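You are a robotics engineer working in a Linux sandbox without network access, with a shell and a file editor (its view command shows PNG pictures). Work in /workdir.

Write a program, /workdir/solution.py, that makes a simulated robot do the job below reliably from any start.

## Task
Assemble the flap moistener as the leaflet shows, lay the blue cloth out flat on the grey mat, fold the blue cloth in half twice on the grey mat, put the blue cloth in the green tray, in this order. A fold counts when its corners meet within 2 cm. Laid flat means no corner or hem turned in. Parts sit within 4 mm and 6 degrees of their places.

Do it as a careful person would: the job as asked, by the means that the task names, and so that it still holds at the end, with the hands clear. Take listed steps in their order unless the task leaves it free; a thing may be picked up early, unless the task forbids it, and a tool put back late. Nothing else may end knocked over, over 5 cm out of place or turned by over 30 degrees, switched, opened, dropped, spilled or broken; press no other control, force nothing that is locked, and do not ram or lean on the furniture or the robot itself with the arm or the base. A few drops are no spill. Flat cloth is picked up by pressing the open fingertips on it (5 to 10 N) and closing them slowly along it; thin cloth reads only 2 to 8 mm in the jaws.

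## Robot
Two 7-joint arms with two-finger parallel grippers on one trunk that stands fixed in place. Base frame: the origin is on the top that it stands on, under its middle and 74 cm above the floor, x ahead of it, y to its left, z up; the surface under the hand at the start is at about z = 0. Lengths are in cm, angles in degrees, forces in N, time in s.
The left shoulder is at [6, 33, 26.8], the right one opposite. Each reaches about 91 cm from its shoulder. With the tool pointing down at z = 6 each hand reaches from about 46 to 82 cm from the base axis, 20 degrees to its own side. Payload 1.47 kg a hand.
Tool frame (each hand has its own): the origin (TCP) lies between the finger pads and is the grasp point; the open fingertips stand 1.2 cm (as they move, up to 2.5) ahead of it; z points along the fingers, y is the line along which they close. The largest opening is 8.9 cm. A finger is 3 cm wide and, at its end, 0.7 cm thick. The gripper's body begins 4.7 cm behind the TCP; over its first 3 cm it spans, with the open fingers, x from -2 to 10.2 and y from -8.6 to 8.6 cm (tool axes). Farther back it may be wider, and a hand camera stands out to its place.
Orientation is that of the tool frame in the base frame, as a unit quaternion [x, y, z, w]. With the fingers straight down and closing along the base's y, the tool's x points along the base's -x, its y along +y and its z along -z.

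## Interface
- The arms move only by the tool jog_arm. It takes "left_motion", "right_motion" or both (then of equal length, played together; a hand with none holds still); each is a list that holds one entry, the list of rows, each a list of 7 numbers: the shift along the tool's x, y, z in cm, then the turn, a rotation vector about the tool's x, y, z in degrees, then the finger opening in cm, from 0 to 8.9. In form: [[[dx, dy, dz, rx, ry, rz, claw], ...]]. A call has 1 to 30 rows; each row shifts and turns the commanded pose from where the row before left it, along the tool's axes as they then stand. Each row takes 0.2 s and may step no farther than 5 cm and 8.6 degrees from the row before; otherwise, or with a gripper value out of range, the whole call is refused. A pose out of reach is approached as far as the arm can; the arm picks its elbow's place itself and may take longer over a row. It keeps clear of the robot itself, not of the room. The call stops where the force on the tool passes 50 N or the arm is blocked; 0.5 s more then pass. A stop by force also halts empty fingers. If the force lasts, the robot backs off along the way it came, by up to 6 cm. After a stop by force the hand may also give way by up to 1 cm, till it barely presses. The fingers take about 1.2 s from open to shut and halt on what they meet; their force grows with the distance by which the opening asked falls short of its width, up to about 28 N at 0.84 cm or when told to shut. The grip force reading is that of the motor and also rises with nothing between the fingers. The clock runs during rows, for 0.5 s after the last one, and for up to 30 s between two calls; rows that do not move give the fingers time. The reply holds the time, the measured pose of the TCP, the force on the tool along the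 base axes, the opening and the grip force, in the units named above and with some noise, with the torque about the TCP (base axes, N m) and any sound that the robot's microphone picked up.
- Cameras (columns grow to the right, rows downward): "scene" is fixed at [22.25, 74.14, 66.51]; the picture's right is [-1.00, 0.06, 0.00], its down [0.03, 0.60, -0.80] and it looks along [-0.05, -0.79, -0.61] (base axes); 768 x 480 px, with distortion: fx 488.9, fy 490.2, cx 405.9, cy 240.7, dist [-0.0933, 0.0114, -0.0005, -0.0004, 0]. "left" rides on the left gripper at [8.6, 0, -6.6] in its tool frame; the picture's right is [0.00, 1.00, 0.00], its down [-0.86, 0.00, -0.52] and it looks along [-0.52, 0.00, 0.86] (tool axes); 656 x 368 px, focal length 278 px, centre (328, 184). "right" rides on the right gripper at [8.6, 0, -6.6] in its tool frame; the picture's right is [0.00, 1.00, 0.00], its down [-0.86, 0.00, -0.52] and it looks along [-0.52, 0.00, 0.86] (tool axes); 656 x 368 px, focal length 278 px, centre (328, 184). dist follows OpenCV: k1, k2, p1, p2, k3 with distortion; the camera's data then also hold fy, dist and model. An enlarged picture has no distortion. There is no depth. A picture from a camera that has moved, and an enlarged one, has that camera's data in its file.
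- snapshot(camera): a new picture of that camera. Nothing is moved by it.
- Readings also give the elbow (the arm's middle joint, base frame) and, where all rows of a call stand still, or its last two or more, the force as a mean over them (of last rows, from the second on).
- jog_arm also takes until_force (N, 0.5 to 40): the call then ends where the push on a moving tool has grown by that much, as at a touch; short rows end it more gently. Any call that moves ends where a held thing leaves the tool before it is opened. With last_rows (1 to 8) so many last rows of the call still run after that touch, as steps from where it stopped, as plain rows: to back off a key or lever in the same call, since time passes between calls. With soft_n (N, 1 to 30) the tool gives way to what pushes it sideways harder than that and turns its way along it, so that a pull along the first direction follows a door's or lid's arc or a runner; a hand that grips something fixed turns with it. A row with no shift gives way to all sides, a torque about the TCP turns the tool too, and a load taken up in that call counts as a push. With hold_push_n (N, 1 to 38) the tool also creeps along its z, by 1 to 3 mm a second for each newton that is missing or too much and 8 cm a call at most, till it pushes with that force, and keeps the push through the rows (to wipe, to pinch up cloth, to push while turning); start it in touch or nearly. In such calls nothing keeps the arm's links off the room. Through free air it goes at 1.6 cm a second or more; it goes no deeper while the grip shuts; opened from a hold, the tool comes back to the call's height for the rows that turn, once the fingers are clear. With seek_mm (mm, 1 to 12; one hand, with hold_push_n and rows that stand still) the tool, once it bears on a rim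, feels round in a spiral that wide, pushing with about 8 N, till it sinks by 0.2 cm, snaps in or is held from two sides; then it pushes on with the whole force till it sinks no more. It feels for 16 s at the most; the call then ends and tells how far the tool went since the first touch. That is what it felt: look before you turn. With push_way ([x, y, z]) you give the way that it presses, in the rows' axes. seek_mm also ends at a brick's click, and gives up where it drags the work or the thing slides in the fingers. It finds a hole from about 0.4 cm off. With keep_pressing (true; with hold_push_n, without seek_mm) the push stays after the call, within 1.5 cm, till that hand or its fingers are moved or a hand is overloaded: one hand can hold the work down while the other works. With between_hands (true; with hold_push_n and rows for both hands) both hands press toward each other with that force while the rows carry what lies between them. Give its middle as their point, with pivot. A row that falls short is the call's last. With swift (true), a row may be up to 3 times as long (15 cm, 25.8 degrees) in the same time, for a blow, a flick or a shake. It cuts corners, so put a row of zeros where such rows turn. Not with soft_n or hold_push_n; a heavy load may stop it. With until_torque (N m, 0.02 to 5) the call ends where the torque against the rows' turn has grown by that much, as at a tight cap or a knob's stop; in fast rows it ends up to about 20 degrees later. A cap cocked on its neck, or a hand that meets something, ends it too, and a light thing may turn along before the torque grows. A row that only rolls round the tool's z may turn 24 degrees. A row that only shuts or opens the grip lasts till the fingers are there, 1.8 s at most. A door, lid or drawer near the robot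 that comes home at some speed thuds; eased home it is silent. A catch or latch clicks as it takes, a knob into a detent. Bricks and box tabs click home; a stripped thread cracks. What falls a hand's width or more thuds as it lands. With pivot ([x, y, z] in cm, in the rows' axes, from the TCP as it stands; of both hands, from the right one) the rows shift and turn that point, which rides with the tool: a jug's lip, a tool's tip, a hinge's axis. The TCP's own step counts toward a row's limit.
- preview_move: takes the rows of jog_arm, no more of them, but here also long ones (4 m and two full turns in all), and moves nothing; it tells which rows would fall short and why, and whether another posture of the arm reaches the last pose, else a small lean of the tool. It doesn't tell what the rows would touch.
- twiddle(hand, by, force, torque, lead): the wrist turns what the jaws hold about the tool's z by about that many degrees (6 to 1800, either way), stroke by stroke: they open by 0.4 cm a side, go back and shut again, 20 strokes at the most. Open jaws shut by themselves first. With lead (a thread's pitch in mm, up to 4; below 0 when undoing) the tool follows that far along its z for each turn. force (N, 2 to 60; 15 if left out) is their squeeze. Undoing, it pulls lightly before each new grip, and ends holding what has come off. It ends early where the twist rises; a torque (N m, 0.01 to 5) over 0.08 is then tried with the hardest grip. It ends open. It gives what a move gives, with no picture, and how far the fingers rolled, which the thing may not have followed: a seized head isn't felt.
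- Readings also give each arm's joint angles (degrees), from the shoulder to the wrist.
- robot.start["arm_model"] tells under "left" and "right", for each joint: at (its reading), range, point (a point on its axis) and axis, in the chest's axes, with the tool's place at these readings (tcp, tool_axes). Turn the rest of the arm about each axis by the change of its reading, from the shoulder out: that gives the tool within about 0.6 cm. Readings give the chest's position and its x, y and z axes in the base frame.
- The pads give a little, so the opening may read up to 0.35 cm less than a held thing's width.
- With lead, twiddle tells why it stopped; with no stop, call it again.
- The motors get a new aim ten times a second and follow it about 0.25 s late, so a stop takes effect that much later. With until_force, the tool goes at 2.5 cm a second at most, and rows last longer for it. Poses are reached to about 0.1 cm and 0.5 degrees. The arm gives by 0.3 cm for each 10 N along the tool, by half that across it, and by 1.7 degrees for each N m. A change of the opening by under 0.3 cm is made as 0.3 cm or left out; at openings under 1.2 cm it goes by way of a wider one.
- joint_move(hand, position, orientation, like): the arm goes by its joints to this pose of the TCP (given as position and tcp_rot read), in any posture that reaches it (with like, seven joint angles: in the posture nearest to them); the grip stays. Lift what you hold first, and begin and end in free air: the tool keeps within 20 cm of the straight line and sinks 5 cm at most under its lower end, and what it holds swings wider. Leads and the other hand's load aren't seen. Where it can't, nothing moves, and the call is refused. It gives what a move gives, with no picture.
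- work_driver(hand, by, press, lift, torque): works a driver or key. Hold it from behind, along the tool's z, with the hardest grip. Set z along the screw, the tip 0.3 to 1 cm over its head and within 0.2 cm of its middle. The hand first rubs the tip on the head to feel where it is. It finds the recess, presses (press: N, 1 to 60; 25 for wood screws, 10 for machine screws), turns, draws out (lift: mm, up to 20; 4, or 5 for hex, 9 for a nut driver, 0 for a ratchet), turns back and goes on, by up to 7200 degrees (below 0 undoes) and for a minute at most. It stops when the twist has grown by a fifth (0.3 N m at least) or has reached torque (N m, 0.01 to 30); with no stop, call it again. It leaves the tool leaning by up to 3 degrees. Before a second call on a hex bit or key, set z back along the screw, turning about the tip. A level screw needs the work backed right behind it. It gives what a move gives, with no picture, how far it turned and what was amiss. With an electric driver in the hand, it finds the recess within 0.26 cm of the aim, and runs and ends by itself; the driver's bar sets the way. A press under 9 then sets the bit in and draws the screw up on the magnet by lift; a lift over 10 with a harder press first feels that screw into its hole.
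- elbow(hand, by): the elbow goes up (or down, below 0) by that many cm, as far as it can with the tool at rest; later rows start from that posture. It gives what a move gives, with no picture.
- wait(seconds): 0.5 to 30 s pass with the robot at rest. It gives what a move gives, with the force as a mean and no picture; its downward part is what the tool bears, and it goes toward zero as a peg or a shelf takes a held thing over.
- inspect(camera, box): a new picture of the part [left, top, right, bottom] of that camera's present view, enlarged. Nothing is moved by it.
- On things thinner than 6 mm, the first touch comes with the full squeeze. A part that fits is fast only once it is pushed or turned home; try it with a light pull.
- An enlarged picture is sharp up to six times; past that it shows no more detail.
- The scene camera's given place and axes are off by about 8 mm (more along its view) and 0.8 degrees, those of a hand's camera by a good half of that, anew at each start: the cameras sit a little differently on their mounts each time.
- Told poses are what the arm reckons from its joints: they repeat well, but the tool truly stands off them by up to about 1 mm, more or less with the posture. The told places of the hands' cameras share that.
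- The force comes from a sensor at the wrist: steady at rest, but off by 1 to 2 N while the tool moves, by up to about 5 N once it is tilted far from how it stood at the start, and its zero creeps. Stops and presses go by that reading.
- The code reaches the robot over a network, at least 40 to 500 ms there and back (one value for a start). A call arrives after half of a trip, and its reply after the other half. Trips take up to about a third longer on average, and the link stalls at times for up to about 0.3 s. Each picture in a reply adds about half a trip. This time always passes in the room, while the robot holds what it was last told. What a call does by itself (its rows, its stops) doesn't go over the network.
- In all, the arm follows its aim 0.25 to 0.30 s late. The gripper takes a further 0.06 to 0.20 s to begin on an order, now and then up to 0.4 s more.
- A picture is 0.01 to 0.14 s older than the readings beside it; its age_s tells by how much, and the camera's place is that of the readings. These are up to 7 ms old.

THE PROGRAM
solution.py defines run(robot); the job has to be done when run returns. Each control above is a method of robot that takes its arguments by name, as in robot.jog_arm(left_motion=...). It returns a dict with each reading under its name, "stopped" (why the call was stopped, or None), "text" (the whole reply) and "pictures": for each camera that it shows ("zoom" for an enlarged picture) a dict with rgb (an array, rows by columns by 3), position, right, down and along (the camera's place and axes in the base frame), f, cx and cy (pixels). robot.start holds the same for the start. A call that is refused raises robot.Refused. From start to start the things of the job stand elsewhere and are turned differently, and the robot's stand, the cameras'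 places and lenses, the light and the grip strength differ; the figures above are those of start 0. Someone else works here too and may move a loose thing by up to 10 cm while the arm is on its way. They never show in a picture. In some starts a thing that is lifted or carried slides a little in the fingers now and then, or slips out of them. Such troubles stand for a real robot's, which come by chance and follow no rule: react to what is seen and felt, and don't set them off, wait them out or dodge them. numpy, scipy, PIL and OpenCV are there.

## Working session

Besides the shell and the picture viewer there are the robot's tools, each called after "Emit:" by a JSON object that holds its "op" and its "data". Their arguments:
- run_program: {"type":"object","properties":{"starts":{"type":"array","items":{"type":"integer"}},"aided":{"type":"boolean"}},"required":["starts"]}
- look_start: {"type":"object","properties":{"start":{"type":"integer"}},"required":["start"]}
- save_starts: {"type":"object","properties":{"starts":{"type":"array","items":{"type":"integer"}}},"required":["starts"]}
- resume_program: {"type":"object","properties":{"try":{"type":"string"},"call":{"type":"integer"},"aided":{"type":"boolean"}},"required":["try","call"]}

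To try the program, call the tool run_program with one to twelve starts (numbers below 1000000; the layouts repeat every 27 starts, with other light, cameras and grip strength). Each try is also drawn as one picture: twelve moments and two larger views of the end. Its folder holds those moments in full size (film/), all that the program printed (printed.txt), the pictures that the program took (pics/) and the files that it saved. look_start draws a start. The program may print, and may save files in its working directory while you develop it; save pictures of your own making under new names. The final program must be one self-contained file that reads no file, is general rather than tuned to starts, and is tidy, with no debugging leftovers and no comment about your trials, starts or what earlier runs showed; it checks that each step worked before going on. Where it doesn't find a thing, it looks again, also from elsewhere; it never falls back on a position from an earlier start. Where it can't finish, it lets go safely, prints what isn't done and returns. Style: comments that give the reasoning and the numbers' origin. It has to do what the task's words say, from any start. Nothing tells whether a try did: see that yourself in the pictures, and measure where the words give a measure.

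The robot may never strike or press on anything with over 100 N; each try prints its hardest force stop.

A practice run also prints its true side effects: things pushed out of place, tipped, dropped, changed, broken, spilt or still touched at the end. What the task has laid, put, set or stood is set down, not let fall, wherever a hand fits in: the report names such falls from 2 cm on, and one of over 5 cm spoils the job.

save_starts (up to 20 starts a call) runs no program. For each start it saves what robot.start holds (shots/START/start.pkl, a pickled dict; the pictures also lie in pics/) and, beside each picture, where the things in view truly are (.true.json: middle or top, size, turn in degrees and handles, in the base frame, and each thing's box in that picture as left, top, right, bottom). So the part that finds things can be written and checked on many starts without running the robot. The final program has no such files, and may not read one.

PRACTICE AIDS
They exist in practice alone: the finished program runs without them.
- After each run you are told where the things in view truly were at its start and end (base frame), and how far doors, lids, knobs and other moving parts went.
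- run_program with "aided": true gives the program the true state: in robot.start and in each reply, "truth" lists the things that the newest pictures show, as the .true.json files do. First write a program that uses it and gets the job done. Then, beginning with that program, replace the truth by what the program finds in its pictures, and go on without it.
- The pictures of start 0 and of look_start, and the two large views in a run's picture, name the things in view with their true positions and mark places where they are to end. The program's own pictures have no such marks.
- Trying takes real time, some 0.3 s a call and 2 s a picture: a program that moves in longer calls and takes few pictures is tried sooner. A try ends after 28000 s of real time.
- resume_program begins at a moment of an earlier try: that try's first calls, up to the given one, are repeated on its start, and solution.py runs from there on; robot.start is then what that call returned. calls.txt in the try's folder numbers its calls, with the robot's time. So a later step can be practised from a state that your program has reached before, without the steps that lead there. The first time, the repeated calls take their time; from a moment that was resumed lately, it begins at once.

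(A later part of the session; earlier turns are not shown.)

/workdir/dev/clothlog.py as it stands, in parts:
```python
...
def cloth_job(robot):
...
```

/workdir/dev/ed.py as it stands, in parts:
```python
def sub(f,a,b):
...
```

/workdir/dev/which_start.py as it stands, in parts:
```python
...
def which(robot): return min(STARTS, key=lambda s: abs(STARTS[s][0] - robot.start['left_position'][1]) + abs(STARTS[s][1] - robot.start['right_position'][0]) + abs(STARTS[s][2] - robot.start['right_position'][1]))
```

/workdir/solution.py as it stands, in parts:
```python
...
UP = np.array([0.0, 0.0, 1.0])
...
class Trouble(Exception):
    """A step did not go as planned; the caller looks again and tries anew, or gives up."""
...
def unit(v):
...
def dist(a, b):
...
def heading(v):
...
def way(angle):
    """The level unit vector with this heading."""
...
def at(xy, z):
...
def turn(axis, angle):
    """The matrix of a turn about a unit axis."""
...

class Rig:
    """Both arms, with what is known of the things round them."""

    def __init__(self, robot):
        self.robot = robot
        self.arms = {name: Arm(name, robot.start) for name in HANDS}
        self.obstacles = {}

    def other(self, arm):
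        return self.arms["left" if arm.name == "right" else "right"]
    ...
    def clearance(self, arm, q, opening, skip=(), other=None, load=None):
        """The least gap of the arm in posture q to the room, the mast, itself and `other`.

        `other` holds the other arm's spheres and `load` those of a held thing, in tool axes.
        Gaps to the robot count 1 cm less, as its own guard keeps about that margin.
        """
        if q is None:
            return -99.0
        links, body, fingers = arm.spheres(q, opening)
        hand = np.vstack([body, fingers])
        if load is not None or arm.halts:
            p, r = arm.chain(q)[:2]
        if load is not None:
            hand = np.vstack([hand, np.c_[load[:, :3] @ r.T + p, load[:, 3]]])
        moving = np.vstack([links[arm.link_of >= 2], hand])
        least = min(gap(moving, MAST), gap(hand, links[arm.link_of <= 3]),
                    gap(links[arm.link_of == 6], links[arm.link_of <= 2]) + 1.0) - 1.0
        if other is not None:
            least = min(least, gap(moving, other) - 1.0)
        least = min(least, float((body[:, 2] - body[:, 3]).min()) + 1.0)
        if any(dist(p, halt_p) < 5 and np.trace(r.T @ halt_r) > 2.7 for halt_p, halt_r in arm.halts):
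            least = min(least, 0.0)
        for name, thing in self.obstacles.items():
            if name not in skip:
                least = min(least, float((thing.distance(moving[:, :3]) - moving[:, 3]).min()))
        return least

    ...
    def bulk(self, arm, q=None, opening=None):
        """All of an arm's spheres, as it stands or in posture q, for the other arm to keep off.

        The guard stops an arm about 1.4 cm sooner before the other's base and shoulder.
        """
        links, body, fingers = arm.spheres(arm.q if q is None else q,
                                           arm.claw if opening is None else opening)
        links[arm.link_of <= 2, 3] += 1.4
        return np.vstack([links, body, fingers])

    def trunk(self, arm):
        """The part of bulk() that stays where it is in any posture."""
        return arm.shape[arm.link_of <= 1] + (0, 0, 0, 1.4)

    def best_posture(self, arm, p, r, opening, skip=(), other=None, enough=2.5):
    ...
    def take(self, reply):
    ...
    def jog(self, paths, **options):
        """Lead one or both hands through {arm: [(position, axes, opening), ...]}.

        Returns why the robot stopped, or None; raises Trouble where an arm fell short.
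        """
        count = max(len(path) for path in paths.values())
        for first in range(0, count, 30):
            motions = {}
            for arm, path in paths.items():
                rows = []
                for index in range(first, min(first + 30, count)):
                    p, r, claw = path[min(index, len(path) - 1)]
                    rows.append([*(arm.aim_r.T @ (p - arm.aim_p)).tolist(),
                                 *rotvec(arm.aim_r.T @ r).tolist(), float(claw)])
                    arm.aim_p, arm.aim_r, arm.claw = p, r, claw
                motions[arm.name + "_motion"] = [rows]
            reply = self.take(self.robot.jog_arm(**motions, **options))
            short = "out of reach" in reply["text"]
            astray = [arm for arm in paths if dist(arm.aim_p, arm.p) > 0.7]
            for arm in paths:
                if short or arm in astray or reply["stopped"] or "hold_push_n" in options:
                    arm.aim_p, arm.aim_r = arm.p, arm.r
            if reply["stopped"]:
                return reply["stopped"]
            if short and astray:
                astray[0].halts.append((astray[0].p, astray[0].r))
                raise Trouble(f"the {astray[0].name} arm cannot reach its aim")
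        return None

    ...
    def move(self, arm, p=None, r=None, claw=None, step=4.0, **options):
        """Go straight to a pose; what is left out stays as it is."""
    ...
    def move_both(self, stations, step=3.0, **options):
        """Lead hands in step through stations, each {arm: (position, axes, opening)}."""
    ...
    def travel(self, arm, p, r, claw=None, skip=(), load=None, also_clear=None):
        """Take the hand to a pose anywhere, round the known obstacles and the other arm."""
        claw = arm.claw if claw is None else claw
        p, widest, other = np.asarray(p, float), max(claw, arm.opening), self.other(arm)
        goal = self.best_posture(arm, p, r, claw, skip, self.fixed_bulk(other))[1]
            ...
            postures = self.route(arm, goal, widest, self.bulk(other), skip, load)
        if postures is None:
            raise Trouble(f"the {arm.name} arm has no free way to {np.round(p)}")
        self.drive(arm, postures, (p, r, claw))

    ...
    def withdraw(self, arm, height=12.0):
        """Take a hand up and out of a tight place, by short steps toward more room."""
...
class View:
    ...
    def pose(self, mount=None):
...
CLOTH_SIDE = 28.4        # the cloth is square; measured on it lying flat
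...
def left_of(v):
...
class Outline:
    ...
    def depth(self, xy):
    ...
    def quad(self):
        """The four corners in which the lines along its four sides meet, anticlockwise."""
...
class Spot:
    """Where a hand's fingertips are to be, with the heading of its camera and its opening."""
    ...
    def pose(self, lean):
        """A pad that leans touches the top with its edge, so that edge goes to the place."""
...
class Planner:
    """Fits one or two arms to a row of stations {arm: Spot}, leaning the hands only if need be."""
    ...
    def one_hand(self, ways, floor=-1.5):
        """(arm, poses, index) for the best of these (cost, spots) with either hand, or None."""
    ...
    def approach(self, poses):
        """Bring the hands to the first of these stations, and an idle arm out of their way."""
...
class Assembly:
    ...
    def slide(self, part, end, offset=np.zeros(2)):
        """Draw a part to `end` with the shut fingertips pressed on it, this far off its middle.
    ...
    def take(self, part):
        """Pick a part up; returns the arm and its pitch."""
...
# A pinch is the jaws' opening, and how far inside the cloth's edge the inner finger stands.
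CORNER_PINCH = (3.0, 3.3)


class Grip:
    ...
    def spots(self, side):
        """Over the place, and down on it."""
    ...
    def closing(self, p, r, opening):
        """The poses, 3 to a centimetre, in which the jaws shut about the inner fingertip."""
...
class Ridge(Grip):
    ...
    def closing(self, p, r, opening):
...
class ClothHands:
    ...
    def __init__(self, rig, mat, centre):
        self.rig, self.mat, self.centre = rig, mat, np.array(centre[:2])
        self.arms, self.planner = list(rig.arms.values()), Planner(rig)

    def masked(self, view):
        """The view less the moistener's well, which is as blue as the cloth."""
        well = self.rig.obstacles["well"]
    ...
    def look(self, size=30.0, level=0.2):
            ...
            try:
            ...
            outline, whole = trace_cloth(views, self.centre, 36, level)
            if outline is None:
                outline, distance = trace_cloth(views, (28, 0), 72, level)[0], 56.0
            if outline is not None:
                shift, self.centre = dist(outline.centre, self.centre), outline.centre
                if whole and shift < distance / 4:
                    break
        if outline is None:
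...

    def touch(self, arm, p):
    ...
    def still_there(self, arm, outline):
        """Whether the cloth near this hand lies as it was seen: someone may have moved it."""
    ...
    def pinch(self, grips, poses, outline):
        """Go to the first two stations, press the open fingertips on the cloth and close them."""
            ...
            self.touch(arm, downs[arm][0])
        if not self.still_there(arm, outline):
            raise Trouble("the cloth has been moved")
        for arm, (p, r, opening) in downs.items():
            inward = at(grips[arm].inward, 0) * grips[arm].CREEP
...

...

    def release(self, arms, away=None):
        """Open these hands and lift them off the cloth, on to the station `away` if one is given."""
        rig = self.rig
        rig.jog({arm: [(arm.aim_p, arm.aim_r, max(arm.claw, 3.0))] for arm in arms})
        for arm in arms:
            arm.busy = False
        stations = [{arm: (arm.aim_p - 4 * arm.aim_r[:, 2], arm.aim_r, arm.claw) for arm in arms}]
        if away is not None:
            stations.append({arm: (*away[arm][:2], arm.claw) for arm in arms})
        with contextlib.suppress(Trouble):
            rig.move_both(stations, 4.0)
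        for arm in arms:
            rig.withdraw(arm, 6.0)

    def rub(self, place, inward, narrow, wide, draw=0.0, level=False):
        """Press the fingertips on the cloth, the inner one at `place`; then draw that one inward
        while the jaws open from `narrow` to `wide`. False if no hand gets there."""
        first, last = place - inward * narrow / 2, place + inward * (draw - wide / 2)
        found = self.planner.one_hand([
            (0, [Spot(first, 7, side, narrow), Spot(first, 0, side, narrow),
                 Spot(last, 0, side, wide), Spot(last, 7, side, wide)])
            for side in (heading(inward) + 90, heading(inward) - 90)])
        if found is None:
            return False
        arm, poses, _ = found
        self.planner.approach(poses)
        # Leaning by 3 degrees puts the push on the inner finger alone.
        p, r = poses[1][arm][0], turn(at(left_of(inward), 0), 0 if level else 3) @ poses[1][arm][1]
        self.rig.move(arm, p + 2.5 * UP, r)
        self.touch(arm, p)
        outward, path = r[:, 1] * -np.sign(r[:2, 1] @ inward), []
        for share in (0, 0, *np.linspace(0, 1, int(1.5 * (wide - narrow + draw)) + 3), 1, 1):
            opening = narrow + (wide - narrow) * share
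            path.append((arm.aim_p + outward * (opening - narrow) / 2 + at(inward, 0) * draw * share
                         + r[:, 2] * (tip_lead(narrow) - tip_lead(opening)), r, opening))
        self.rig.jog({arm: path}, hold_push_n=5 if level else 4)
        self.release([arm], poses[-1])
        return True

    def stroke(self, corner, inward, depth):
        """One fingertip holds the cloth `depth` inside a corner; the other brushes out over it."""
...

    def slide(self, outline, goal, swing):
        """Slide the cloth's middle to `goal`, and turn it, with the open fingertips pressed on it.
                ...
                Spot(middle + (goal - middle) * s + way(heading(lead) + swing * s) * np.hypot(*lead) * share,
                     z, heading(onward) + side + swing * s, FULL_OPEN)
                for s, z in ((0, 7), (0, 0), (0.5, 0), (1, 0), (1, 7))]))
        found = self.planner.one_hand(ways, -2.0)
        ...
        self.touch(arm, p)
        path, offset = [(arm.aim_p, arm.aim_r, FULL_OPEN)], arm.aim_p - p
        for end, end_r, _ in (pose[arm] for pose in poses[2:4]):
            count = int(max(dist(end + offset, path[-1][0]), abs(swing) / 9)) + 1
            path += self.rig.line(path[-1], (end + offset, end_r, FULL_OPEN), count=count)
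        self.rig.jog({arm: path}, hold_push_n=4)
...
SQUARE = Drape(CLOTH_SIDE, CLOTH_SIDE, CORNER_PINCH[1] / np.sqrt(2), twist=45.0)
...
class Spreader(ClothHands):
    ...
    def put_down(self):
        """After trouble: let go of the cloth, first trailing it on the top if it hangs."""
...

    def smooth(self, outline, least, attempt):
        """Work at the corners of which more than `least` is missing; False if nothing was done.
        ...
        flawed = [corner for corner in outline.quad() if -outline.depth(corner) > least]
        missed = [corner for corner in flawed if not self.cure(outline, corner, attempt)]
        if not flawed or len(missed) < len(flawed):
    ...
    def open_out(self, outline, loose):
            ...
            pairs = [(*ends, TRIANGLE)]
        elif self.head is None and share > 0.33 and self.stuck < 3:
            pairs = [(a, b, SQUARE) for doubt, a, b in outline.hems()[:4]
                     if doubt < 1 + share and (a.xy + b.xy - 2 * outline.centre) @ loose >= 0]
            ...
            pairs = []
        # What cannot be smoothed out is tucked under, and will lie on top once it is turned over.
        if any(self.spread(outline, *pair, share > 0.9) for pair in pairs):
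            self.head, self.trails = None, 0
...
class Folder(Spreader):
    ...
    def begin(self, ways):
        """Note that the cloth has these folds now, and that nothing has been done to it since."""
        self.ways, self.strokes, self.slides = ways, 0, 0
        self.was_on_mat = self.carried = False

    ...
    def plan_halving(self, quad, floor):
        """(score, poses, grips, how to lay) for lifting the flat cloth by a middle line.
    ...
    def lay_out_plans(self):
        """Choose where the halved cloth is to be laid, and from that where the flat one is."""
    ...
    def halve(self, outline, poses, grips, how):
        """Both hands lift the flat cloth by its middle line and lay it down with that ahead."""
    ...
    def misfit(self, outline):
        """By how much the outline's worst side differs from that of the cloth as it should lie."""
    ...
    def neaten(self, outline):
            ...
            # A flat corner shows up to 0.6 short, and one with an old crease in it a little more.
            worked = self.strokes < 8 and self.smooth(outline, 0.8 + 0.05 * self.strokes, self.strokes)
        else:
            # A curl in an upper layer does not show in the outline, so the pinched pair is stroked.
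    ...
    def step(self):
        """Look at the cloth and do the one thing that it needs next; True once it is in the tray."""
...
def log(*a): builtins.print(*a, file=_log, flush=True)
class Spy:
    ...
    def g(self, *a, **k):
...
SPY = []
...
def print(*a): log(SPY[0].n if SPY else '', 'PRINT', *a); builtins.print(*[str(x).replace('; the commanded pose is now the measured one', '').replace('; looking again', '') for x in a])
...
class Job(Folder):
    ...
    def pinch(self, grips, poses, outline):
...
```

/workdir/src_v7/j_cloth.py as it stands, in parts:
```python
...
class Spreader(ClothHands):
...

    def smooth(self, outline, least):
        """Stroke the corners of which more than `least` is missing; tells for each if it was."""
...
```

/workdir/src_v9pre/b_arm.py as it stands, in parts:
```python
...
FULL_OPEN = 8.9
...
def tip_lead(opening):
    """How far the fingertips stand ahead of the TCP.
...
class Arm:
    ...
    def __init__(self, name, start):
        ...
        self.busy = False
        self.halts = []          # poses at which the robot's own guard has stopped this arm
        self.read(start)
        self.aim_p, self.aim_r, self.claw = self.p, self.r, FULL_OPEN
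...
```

```bash
cd /workdir/dev; python3 - <<'EOF'
from ed import *
sub(B, "        self.halts = []          # poses at which the robot's own guard has stopped this arm\n",
       "        self.halts = []          # poses that it could not get to, or past\n")
sub(C, """        if any(dist(p, halt_p) < 5 and np.trace(r.T @ halt_r) > 2.7 for halt_p, halt_r in arm.halts):
            least = min(least, 0.0)
""", """        # One halt may be chance. After two, plans keep 5 cm or 30 degrees away from the pose.
        if sum(dist(p, there) < 5 and np.trace(r.T @ axes) > 2.7
               for there, axes in arm.halts[-10:]) > 1:
            least = min(least, 0.0)
""")
sub(C, "                astray[0].halts.append((astray[0].p, astray[0].r))\n",
       "                astray[0].halts += [(astray[0].p, astray[0].r), paths[astray[0]][-1][:2]]\n")
sub(C, """        if postures is None:
            raise Trouble(f"the {arm.name} arm has no free way""", """        if postures is None:
            arm.halts.append((p, r))
            raise Trouble(f"the {arm.name} arm has no free way""")
sub(C, "            reply = self.take(self.robot.jog_arm(**motions, **options))\n",
"""            try:
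                reply = self.take(self.robot.jog_arm(**motions, **options))
            except self.robot.Refused as refusal:
                for arm in paths:
                    arm.aim_p, arm.aim_r = arm.p, arm.r
                raise Trouble(f"a move was refused: {refusal}") from None
""")
sub(C, "        The guard stops an arm about 1.4 cm sooner before the other's base and shoulder.\n",
       "        The guard stops an arm sooner before the other's shoulder and base (links 2, 1 and 0).\n")
sub(C, "        links[arm.link_of <= 2, 3] += 1.4\n", "        links[:, 3] += GUARD_MARGINS[arm.link_of]\n")
sub(C, "        return arm.shape[arm.link_of <= 1] + (0, 0, 0, 1.4)\n",
       "        return (arm.shape + np.outer(GUARD_MARGINS[arm.link_of], (0, 0, 0, 1)))[arm.link_of <= 1]\n")
sub(C, "class Rig:\n", "GUARD_MARGINS = np.array([2.0, 1.4, 1.4, 0, 0, 0, 0, 0])      # by link; found with preview_move\n\n\nclass Rig:\n")

sub(J, """CORNER_PINCH = (3.0, 3.3)
""", """CORNER_PINCH = (3.0, 3.3)
WIDEST = 8.0             # jaws that are pressed down wide open cannot open further to shed the cloth
""")
sub(J, """        self.arms, self.planner = list(rig.arms.values()), Planner(rig)
""", """        self.arms, self.planner = list(rig.arms.values()), Planner(rig)
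        self.doubted = False                   # whether the last pinch was called off
        self.searches = itertools.cycle([mat[:2] + 22 * way(angle) for angle in (270, 0, 135)])
""")
sub(J, """        if outline is None:
            raise Trouble("the cloth is not to be seen")
        return outline
""", """        if outline is None:
            if views:
                self.centre = next(self.searches)
            raise Trouble("the cloth is not to be seen")
        return outline
""")
sub(J, """        if not self.still_there(arm, outline):
            raise Trouble("the cloth has been moved")
""", """        # If the outline was just seen anew after such a doubt, the better view has the say.
        self.doubted = not self.doubted and not self.still_there(arm, outline)
        if self.doubted:
            raise Trouble("the cloth has been moved")
""")
cut(J, "    def release(self, arms, away=None):", "    def slide(self, outline, goal, swing):", '''    def release(self, arms, away=None):
        """Open these hands and lift them off the cloth, on to the station `away` if one is given."""
        rig = self.rig
        if any(arm.claw < 3 for arm in arms):
            rig.jog({arm: [(arm.aim_p, arm.aim_r, max(arm.claw, 3.0))] for arm in arms})
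        for arm in arms:
            arm.busy = False
        claws = {arm: min(arm.claw + 0.8, FULL_OPEN) for arm in arms}
        stations = [{arm: (arm.aim_p - 4 * arm.aim_r[:, 2], arm.aim_r, claws[arm]) for arm in arms}]
        if away is not None:
            stations.append({arm: (*away[arm][:2], claws[arm]) for arm in arms})
        with contextlib.suppress(Trouble):
            rig.move_both(stations, 4.0)
        for arm in arms:
            rig.withdraw(arm, 6.0)

    def stroke(self, corner, inward, depth):
        """One fingertip holds the cloth `depth` inside a corner. The other brushes out over the
        corner and rests on its tip, as a crease yields only slowly. False if no hand gets there."""
        place, narrow, wide = corner + inward * depth, 1.3, min(depth - 1.1, WIDEST)
        found = self.planner.one_hand([
            (0, [Spot(place - inward * gap / 2, z, side, gap)
                 for gap, z in ((narrow, 7), (narrow, 0), (wide, 0), (wide, 7))])
            for side in (heading(inward) + 90, heading(inward) - 90)])
        if found is None:
            return False
        arm, poses, _ = found
        self.planner.approach(poses)
        # A lean of 3 degrees puts the push on the inner finger, one of -1 on the outer.
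        count, level = int(2 * (wide - narrow)), poses[1][arm][1]
        gaps = [narrow, *np.linspace(narrow, wide, count), *[wide] * 18]
        leans = [3, *np.linspace(3, 1.5, count), *[-1] * 18]
        path = []
        for gap, lean in zip(gaps, leans):
            r = turn(at(left_of(inward), 0), lean) @ level
            inner = (0, np.sign(r[:2, 1] @ inward) * gap / 2, tip_lead(gap))
            path.append((at(place, 0) - r @ inner, r, gap))
        self.rig.move(arm, path[0][0] + 2.5 * UP, path[0][1])
        self.touch(arm, path[0][0])
        offset = arm.aim_p - path[0][0]
        self.rig.jog({arm: [(p + offset, r, gap) for p, r, gap in path]}, hold_push_n=4)
        self.release([arm], poses[-1])
        return True

    def cure(self, outline, corner):
        """Stroke a corner of the flat cloth whose tip is missing; False if no hand gets there."""
        cut = -outline.depth(corner)
        edge = outline.loop[np.linalg.norm(outline.loop - corner, axis=1).argmin()]
        # A flap's tip lies mirrored in its crease, and the stroke has to begin beyond it.
        inward = unit(unit(outline.centre - corner) + unit(edge - corner) * np.clip(cut - 1.5, 0, 2))
        return self.stroke(corner, inward, max(2 * cut + 2.5, 6.5))

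''')
sub(J, "                     z, heading(onward) + side + swing * s, FULL_OPEN)\n", "                     z, heading(onward) + side + swing * s, WIDEST)\n")
sub(J, "[(arm.aim_p, arm.aim_r, FULL_OPEN)], arm.aim_p - p", "[(arm.aim_p, arm.aim_r, WIDEST)], arm.aim_p - p")
sub(J, "(end + offset, end_r, FULL_OPEN), count=count)", "(end + offset, end_r, WIDEST), count=count)")
sub(J, "    def smooth(self, outline, least, attempt):", "    def smooth(self, outline, least):")
sub(J, "self.cure(outline, corner, attempt)]", "self.cure(outline, corner)]")
sub(J, """        elif self.head is None and share > 0.33 and self.stuck < 3:
""", """        elif share > 0.9:
            # A tip that no stroke brings out is tucked under. Held, and with the cloth turned
            # over, it comes to lie on top.
            hems = sorted(outline.hems()[:4], key=lambda hem: -max(hem[1].cut, hem[2].cut))
            pairs = [(a, b, SQUARE) for _, a, b in hems]
        elif self.head is None and share > 0.33 and self.stuck < 3:
""")
sub(J, "        # What cannot be smoothed out is tucked under, and will lie on top once it is turned over.\n", "")
sub(K, """            worked = self.strokes < 8 and self.smooth(outline, 0.8 + 0.05 * self.strokes, self.strokes)
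""", """            # The strokes go on while they help.
            cut, before = -min(map(outline.depth, outline.quad())), self.cut
            helps = self.strokes < 2 or (self.strokes < 5 and (cut < before - 0.25 or cut < 1.45))
            self.cut, worked = cut, helps and self.smooth(outline, min(0.8 + 0.15 * self.strokes, 1.2))
""")
sub(K, "        self.ways, self.strokes, self.slides = ways, 0, 0\n", "        self.ways, self.strokes, self.slides, self.cut = ways, 0, 0, 0.0\n")
EOF
grep -n "link_of" ../src/b_arm.py; sed -i "s/_wrap(ClothHands, 'cure'.*/_wrap(ClothHands, 'cure', lambda s, a, r: '%s cut %.1f %s' % (a[1].round(), -a[0].depth(a[1]), r))/" clothlog.py
cat > exp31.py <<'EOF'
V = {}
def ears(job, o, tag):
    K = np.array(SPY[0].T['blue cloth']['own_corners']); st = []
    for j in range(4):
        q = min(o.quad(), key=lambda q: dist(q, K[j, :2])); cut, i, z = -o.depth(q), (K[j, :2] - q) @ unit(o.centre - q), K[j, 2]
        kind = 'ok' if cut < 1.05 and i < 1.6 else 'under' if z < 0.2 and i > 2.2 else 'up' if z >= 0.2 and i > cut + 0.4 else 'pleat'
        st.append((kind, q, cut, i, z, K[j]))
    log(SPY[0].n, 'EARS', tag, 'A%.2f' % (o.area / CLOTH_SIDE ** 2), *['%d:%s %.1f/%.1f/%.1f' % (j, s[0], *s[2:5]) for j, s in enumerate(st)])
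    return st
class Fixed(Grip):
    def dip(self, opening): return 4.0
VARS = dict(A=(Grip, (5.8, 3.9), 2), B=(Grip, (5.8, 3.9), 3.6), C=(Grip, (7.4, 5.6), 2.5), D=(Fixed, (5.8, 3.9), 2))
def trial(job, o, corner, quad, index, v, staged):
    rig = job.rig; cls, pinch, layers = VARS[v]
    inward = unit(sum(unit(quad[k % 4] - corner) for k in (index + 1, index - 1))); g = cls(corner, inward, pinch, layers)
    found = job.planner.one_hand([(0, [*g.spots(side), Spot(g.xy + inward * 1.5, 5.5, side)]) for side in g.sides])
    if found is None: return False
    arm, poses, _ = found; K0 = Kc(); ks = np.argsort(np.linalg.norm(K0[:, :2] - corner, axis=1))[:2]
    job.planner.approach(poses); p, r, opening = poses[1][arm]
    rig.move(arm, p + 2.5 * UP, r); job.touch(arm, p)
    path = g.closing(arm.aim_p, arm.aim_r, arm.claw); lev = []
    cuts = [0, 3, len(path) // 2, len(path) - 6, len(path)] if staged else [0, len(path)]
    for a, b in zip(cuts, cuts[1:]):
        off = arm.aim_p - path[a - 1][0] if a else np.zeros(3)
        rig.jog({arm: [(pp + off * UP, rr, gg) for pp, rr, gg in path[a:b]]}, hold_push_n=8)
        L = SPY[0].last; f, t = np.array(L[arm.name + '_wrist_force']), np.array(L[arm.name + '_wrist_torque'])
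        lev.append('o%.1f f%.0f x%.1f' % (arm.opening, f[2], 100 * (t[:2] @ -left_of(inward)) / max(f[2], 1)))
        if staged: rig.look(arm); lev.append(str(((Kc()[ks, :2] - corner) @ inward).round(1)) + str(Kc()[ks, 2]))
    low = (arm.aim_p, arm.aim_r); jaws = arm.opening
    rig.move(arm, *poses[2][arm][:2], step=2); rig.look(arm); K = Kc()
    log(SPY[0].n, 'TRIAL', v, 'MISS' if K[ks, 2].min() < 1.5 else 'ok', arm.name[0], 'jaws %.2f %.2f' % (jaws, arm.opening), 'before', ((K0[ks, :2] - corner) @ inward).round(1), K0[ks, 2], 'after', ((K[ks, :2] - corner) @ inward).round(1), K[ks, 2], '|', *lev)
    rig.move(arm, low[0] + 0.8 * UP, low[1], step=2)
    job.release([arm], poses[0]); job.stroke(corner, inward, pinch[1] + 3)
    return True
def run(robot):
    s = which(robot); rig, job, tray = cloth_job(robot); log('CLOTH BEGINS')
    job.lay_out_plans(); n = ORDER.index(s); done = 0
    look = job.look
    def look2(*a):
        o = look(*a)
        if not job.ways and o.area / CLOTH_SIDE ** 2 > 0.88: ears(job, o, 'strokes %d' % job.strokes)
        return o
    job.look = look2
    while SPY[0].n < 300:
        try:
            if not job.ways:
                if SPY[0].n > 150 and job.strokes:
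                    o = job.look(34)
                    if o.area / CLOTH_SIDE ** 2 > 0.93:
                        plan = job.plan_halving(o.quad(), -3)
                        if plan[1] is not None: job.halve(o, *plan[1:]); continue
                job.step(); continue
            o = job.look(29.9, 0.4); quad = o.quad()
            if o.area / CLOTH_SIDE ** 2 < 0.42 or job.misfit(o) > 3: job.begin([]); continue
            did = 0
            for i, c in enumerate(quad):
                if (c - o.centre) @ job.ways[0] > 0:
                    r = trial(job, o, c, quad, i, 'ABCD'[(n + done + done // 4) % 4], done < 2); done += r; did += r
            if not did: job.slide(o, job.mat[:2] + (8, 0), 0)
        except Trouble as t:
            print('cloth:', t); job.put_down()
def Kc(): return np.array(SPY[0].T['blue cloth']['own_corners'])
ORDER = (1, 5, 7, 10, 11, 13, 14, 15, 16, 19, 21, 23)
EOF
./build.sh dev/clothlog.py dev/which_start.py dev/exp31.py dev/tail.py; cd ..; python3 -m pyflakes solution.py 2>/dev/null | head
```

```text
95:        self.link_of = np.concatenate([np.full(len(s), link) for link, s in shapes])
165:            own = self.link_of == index
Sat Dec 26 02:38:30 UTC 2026
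```

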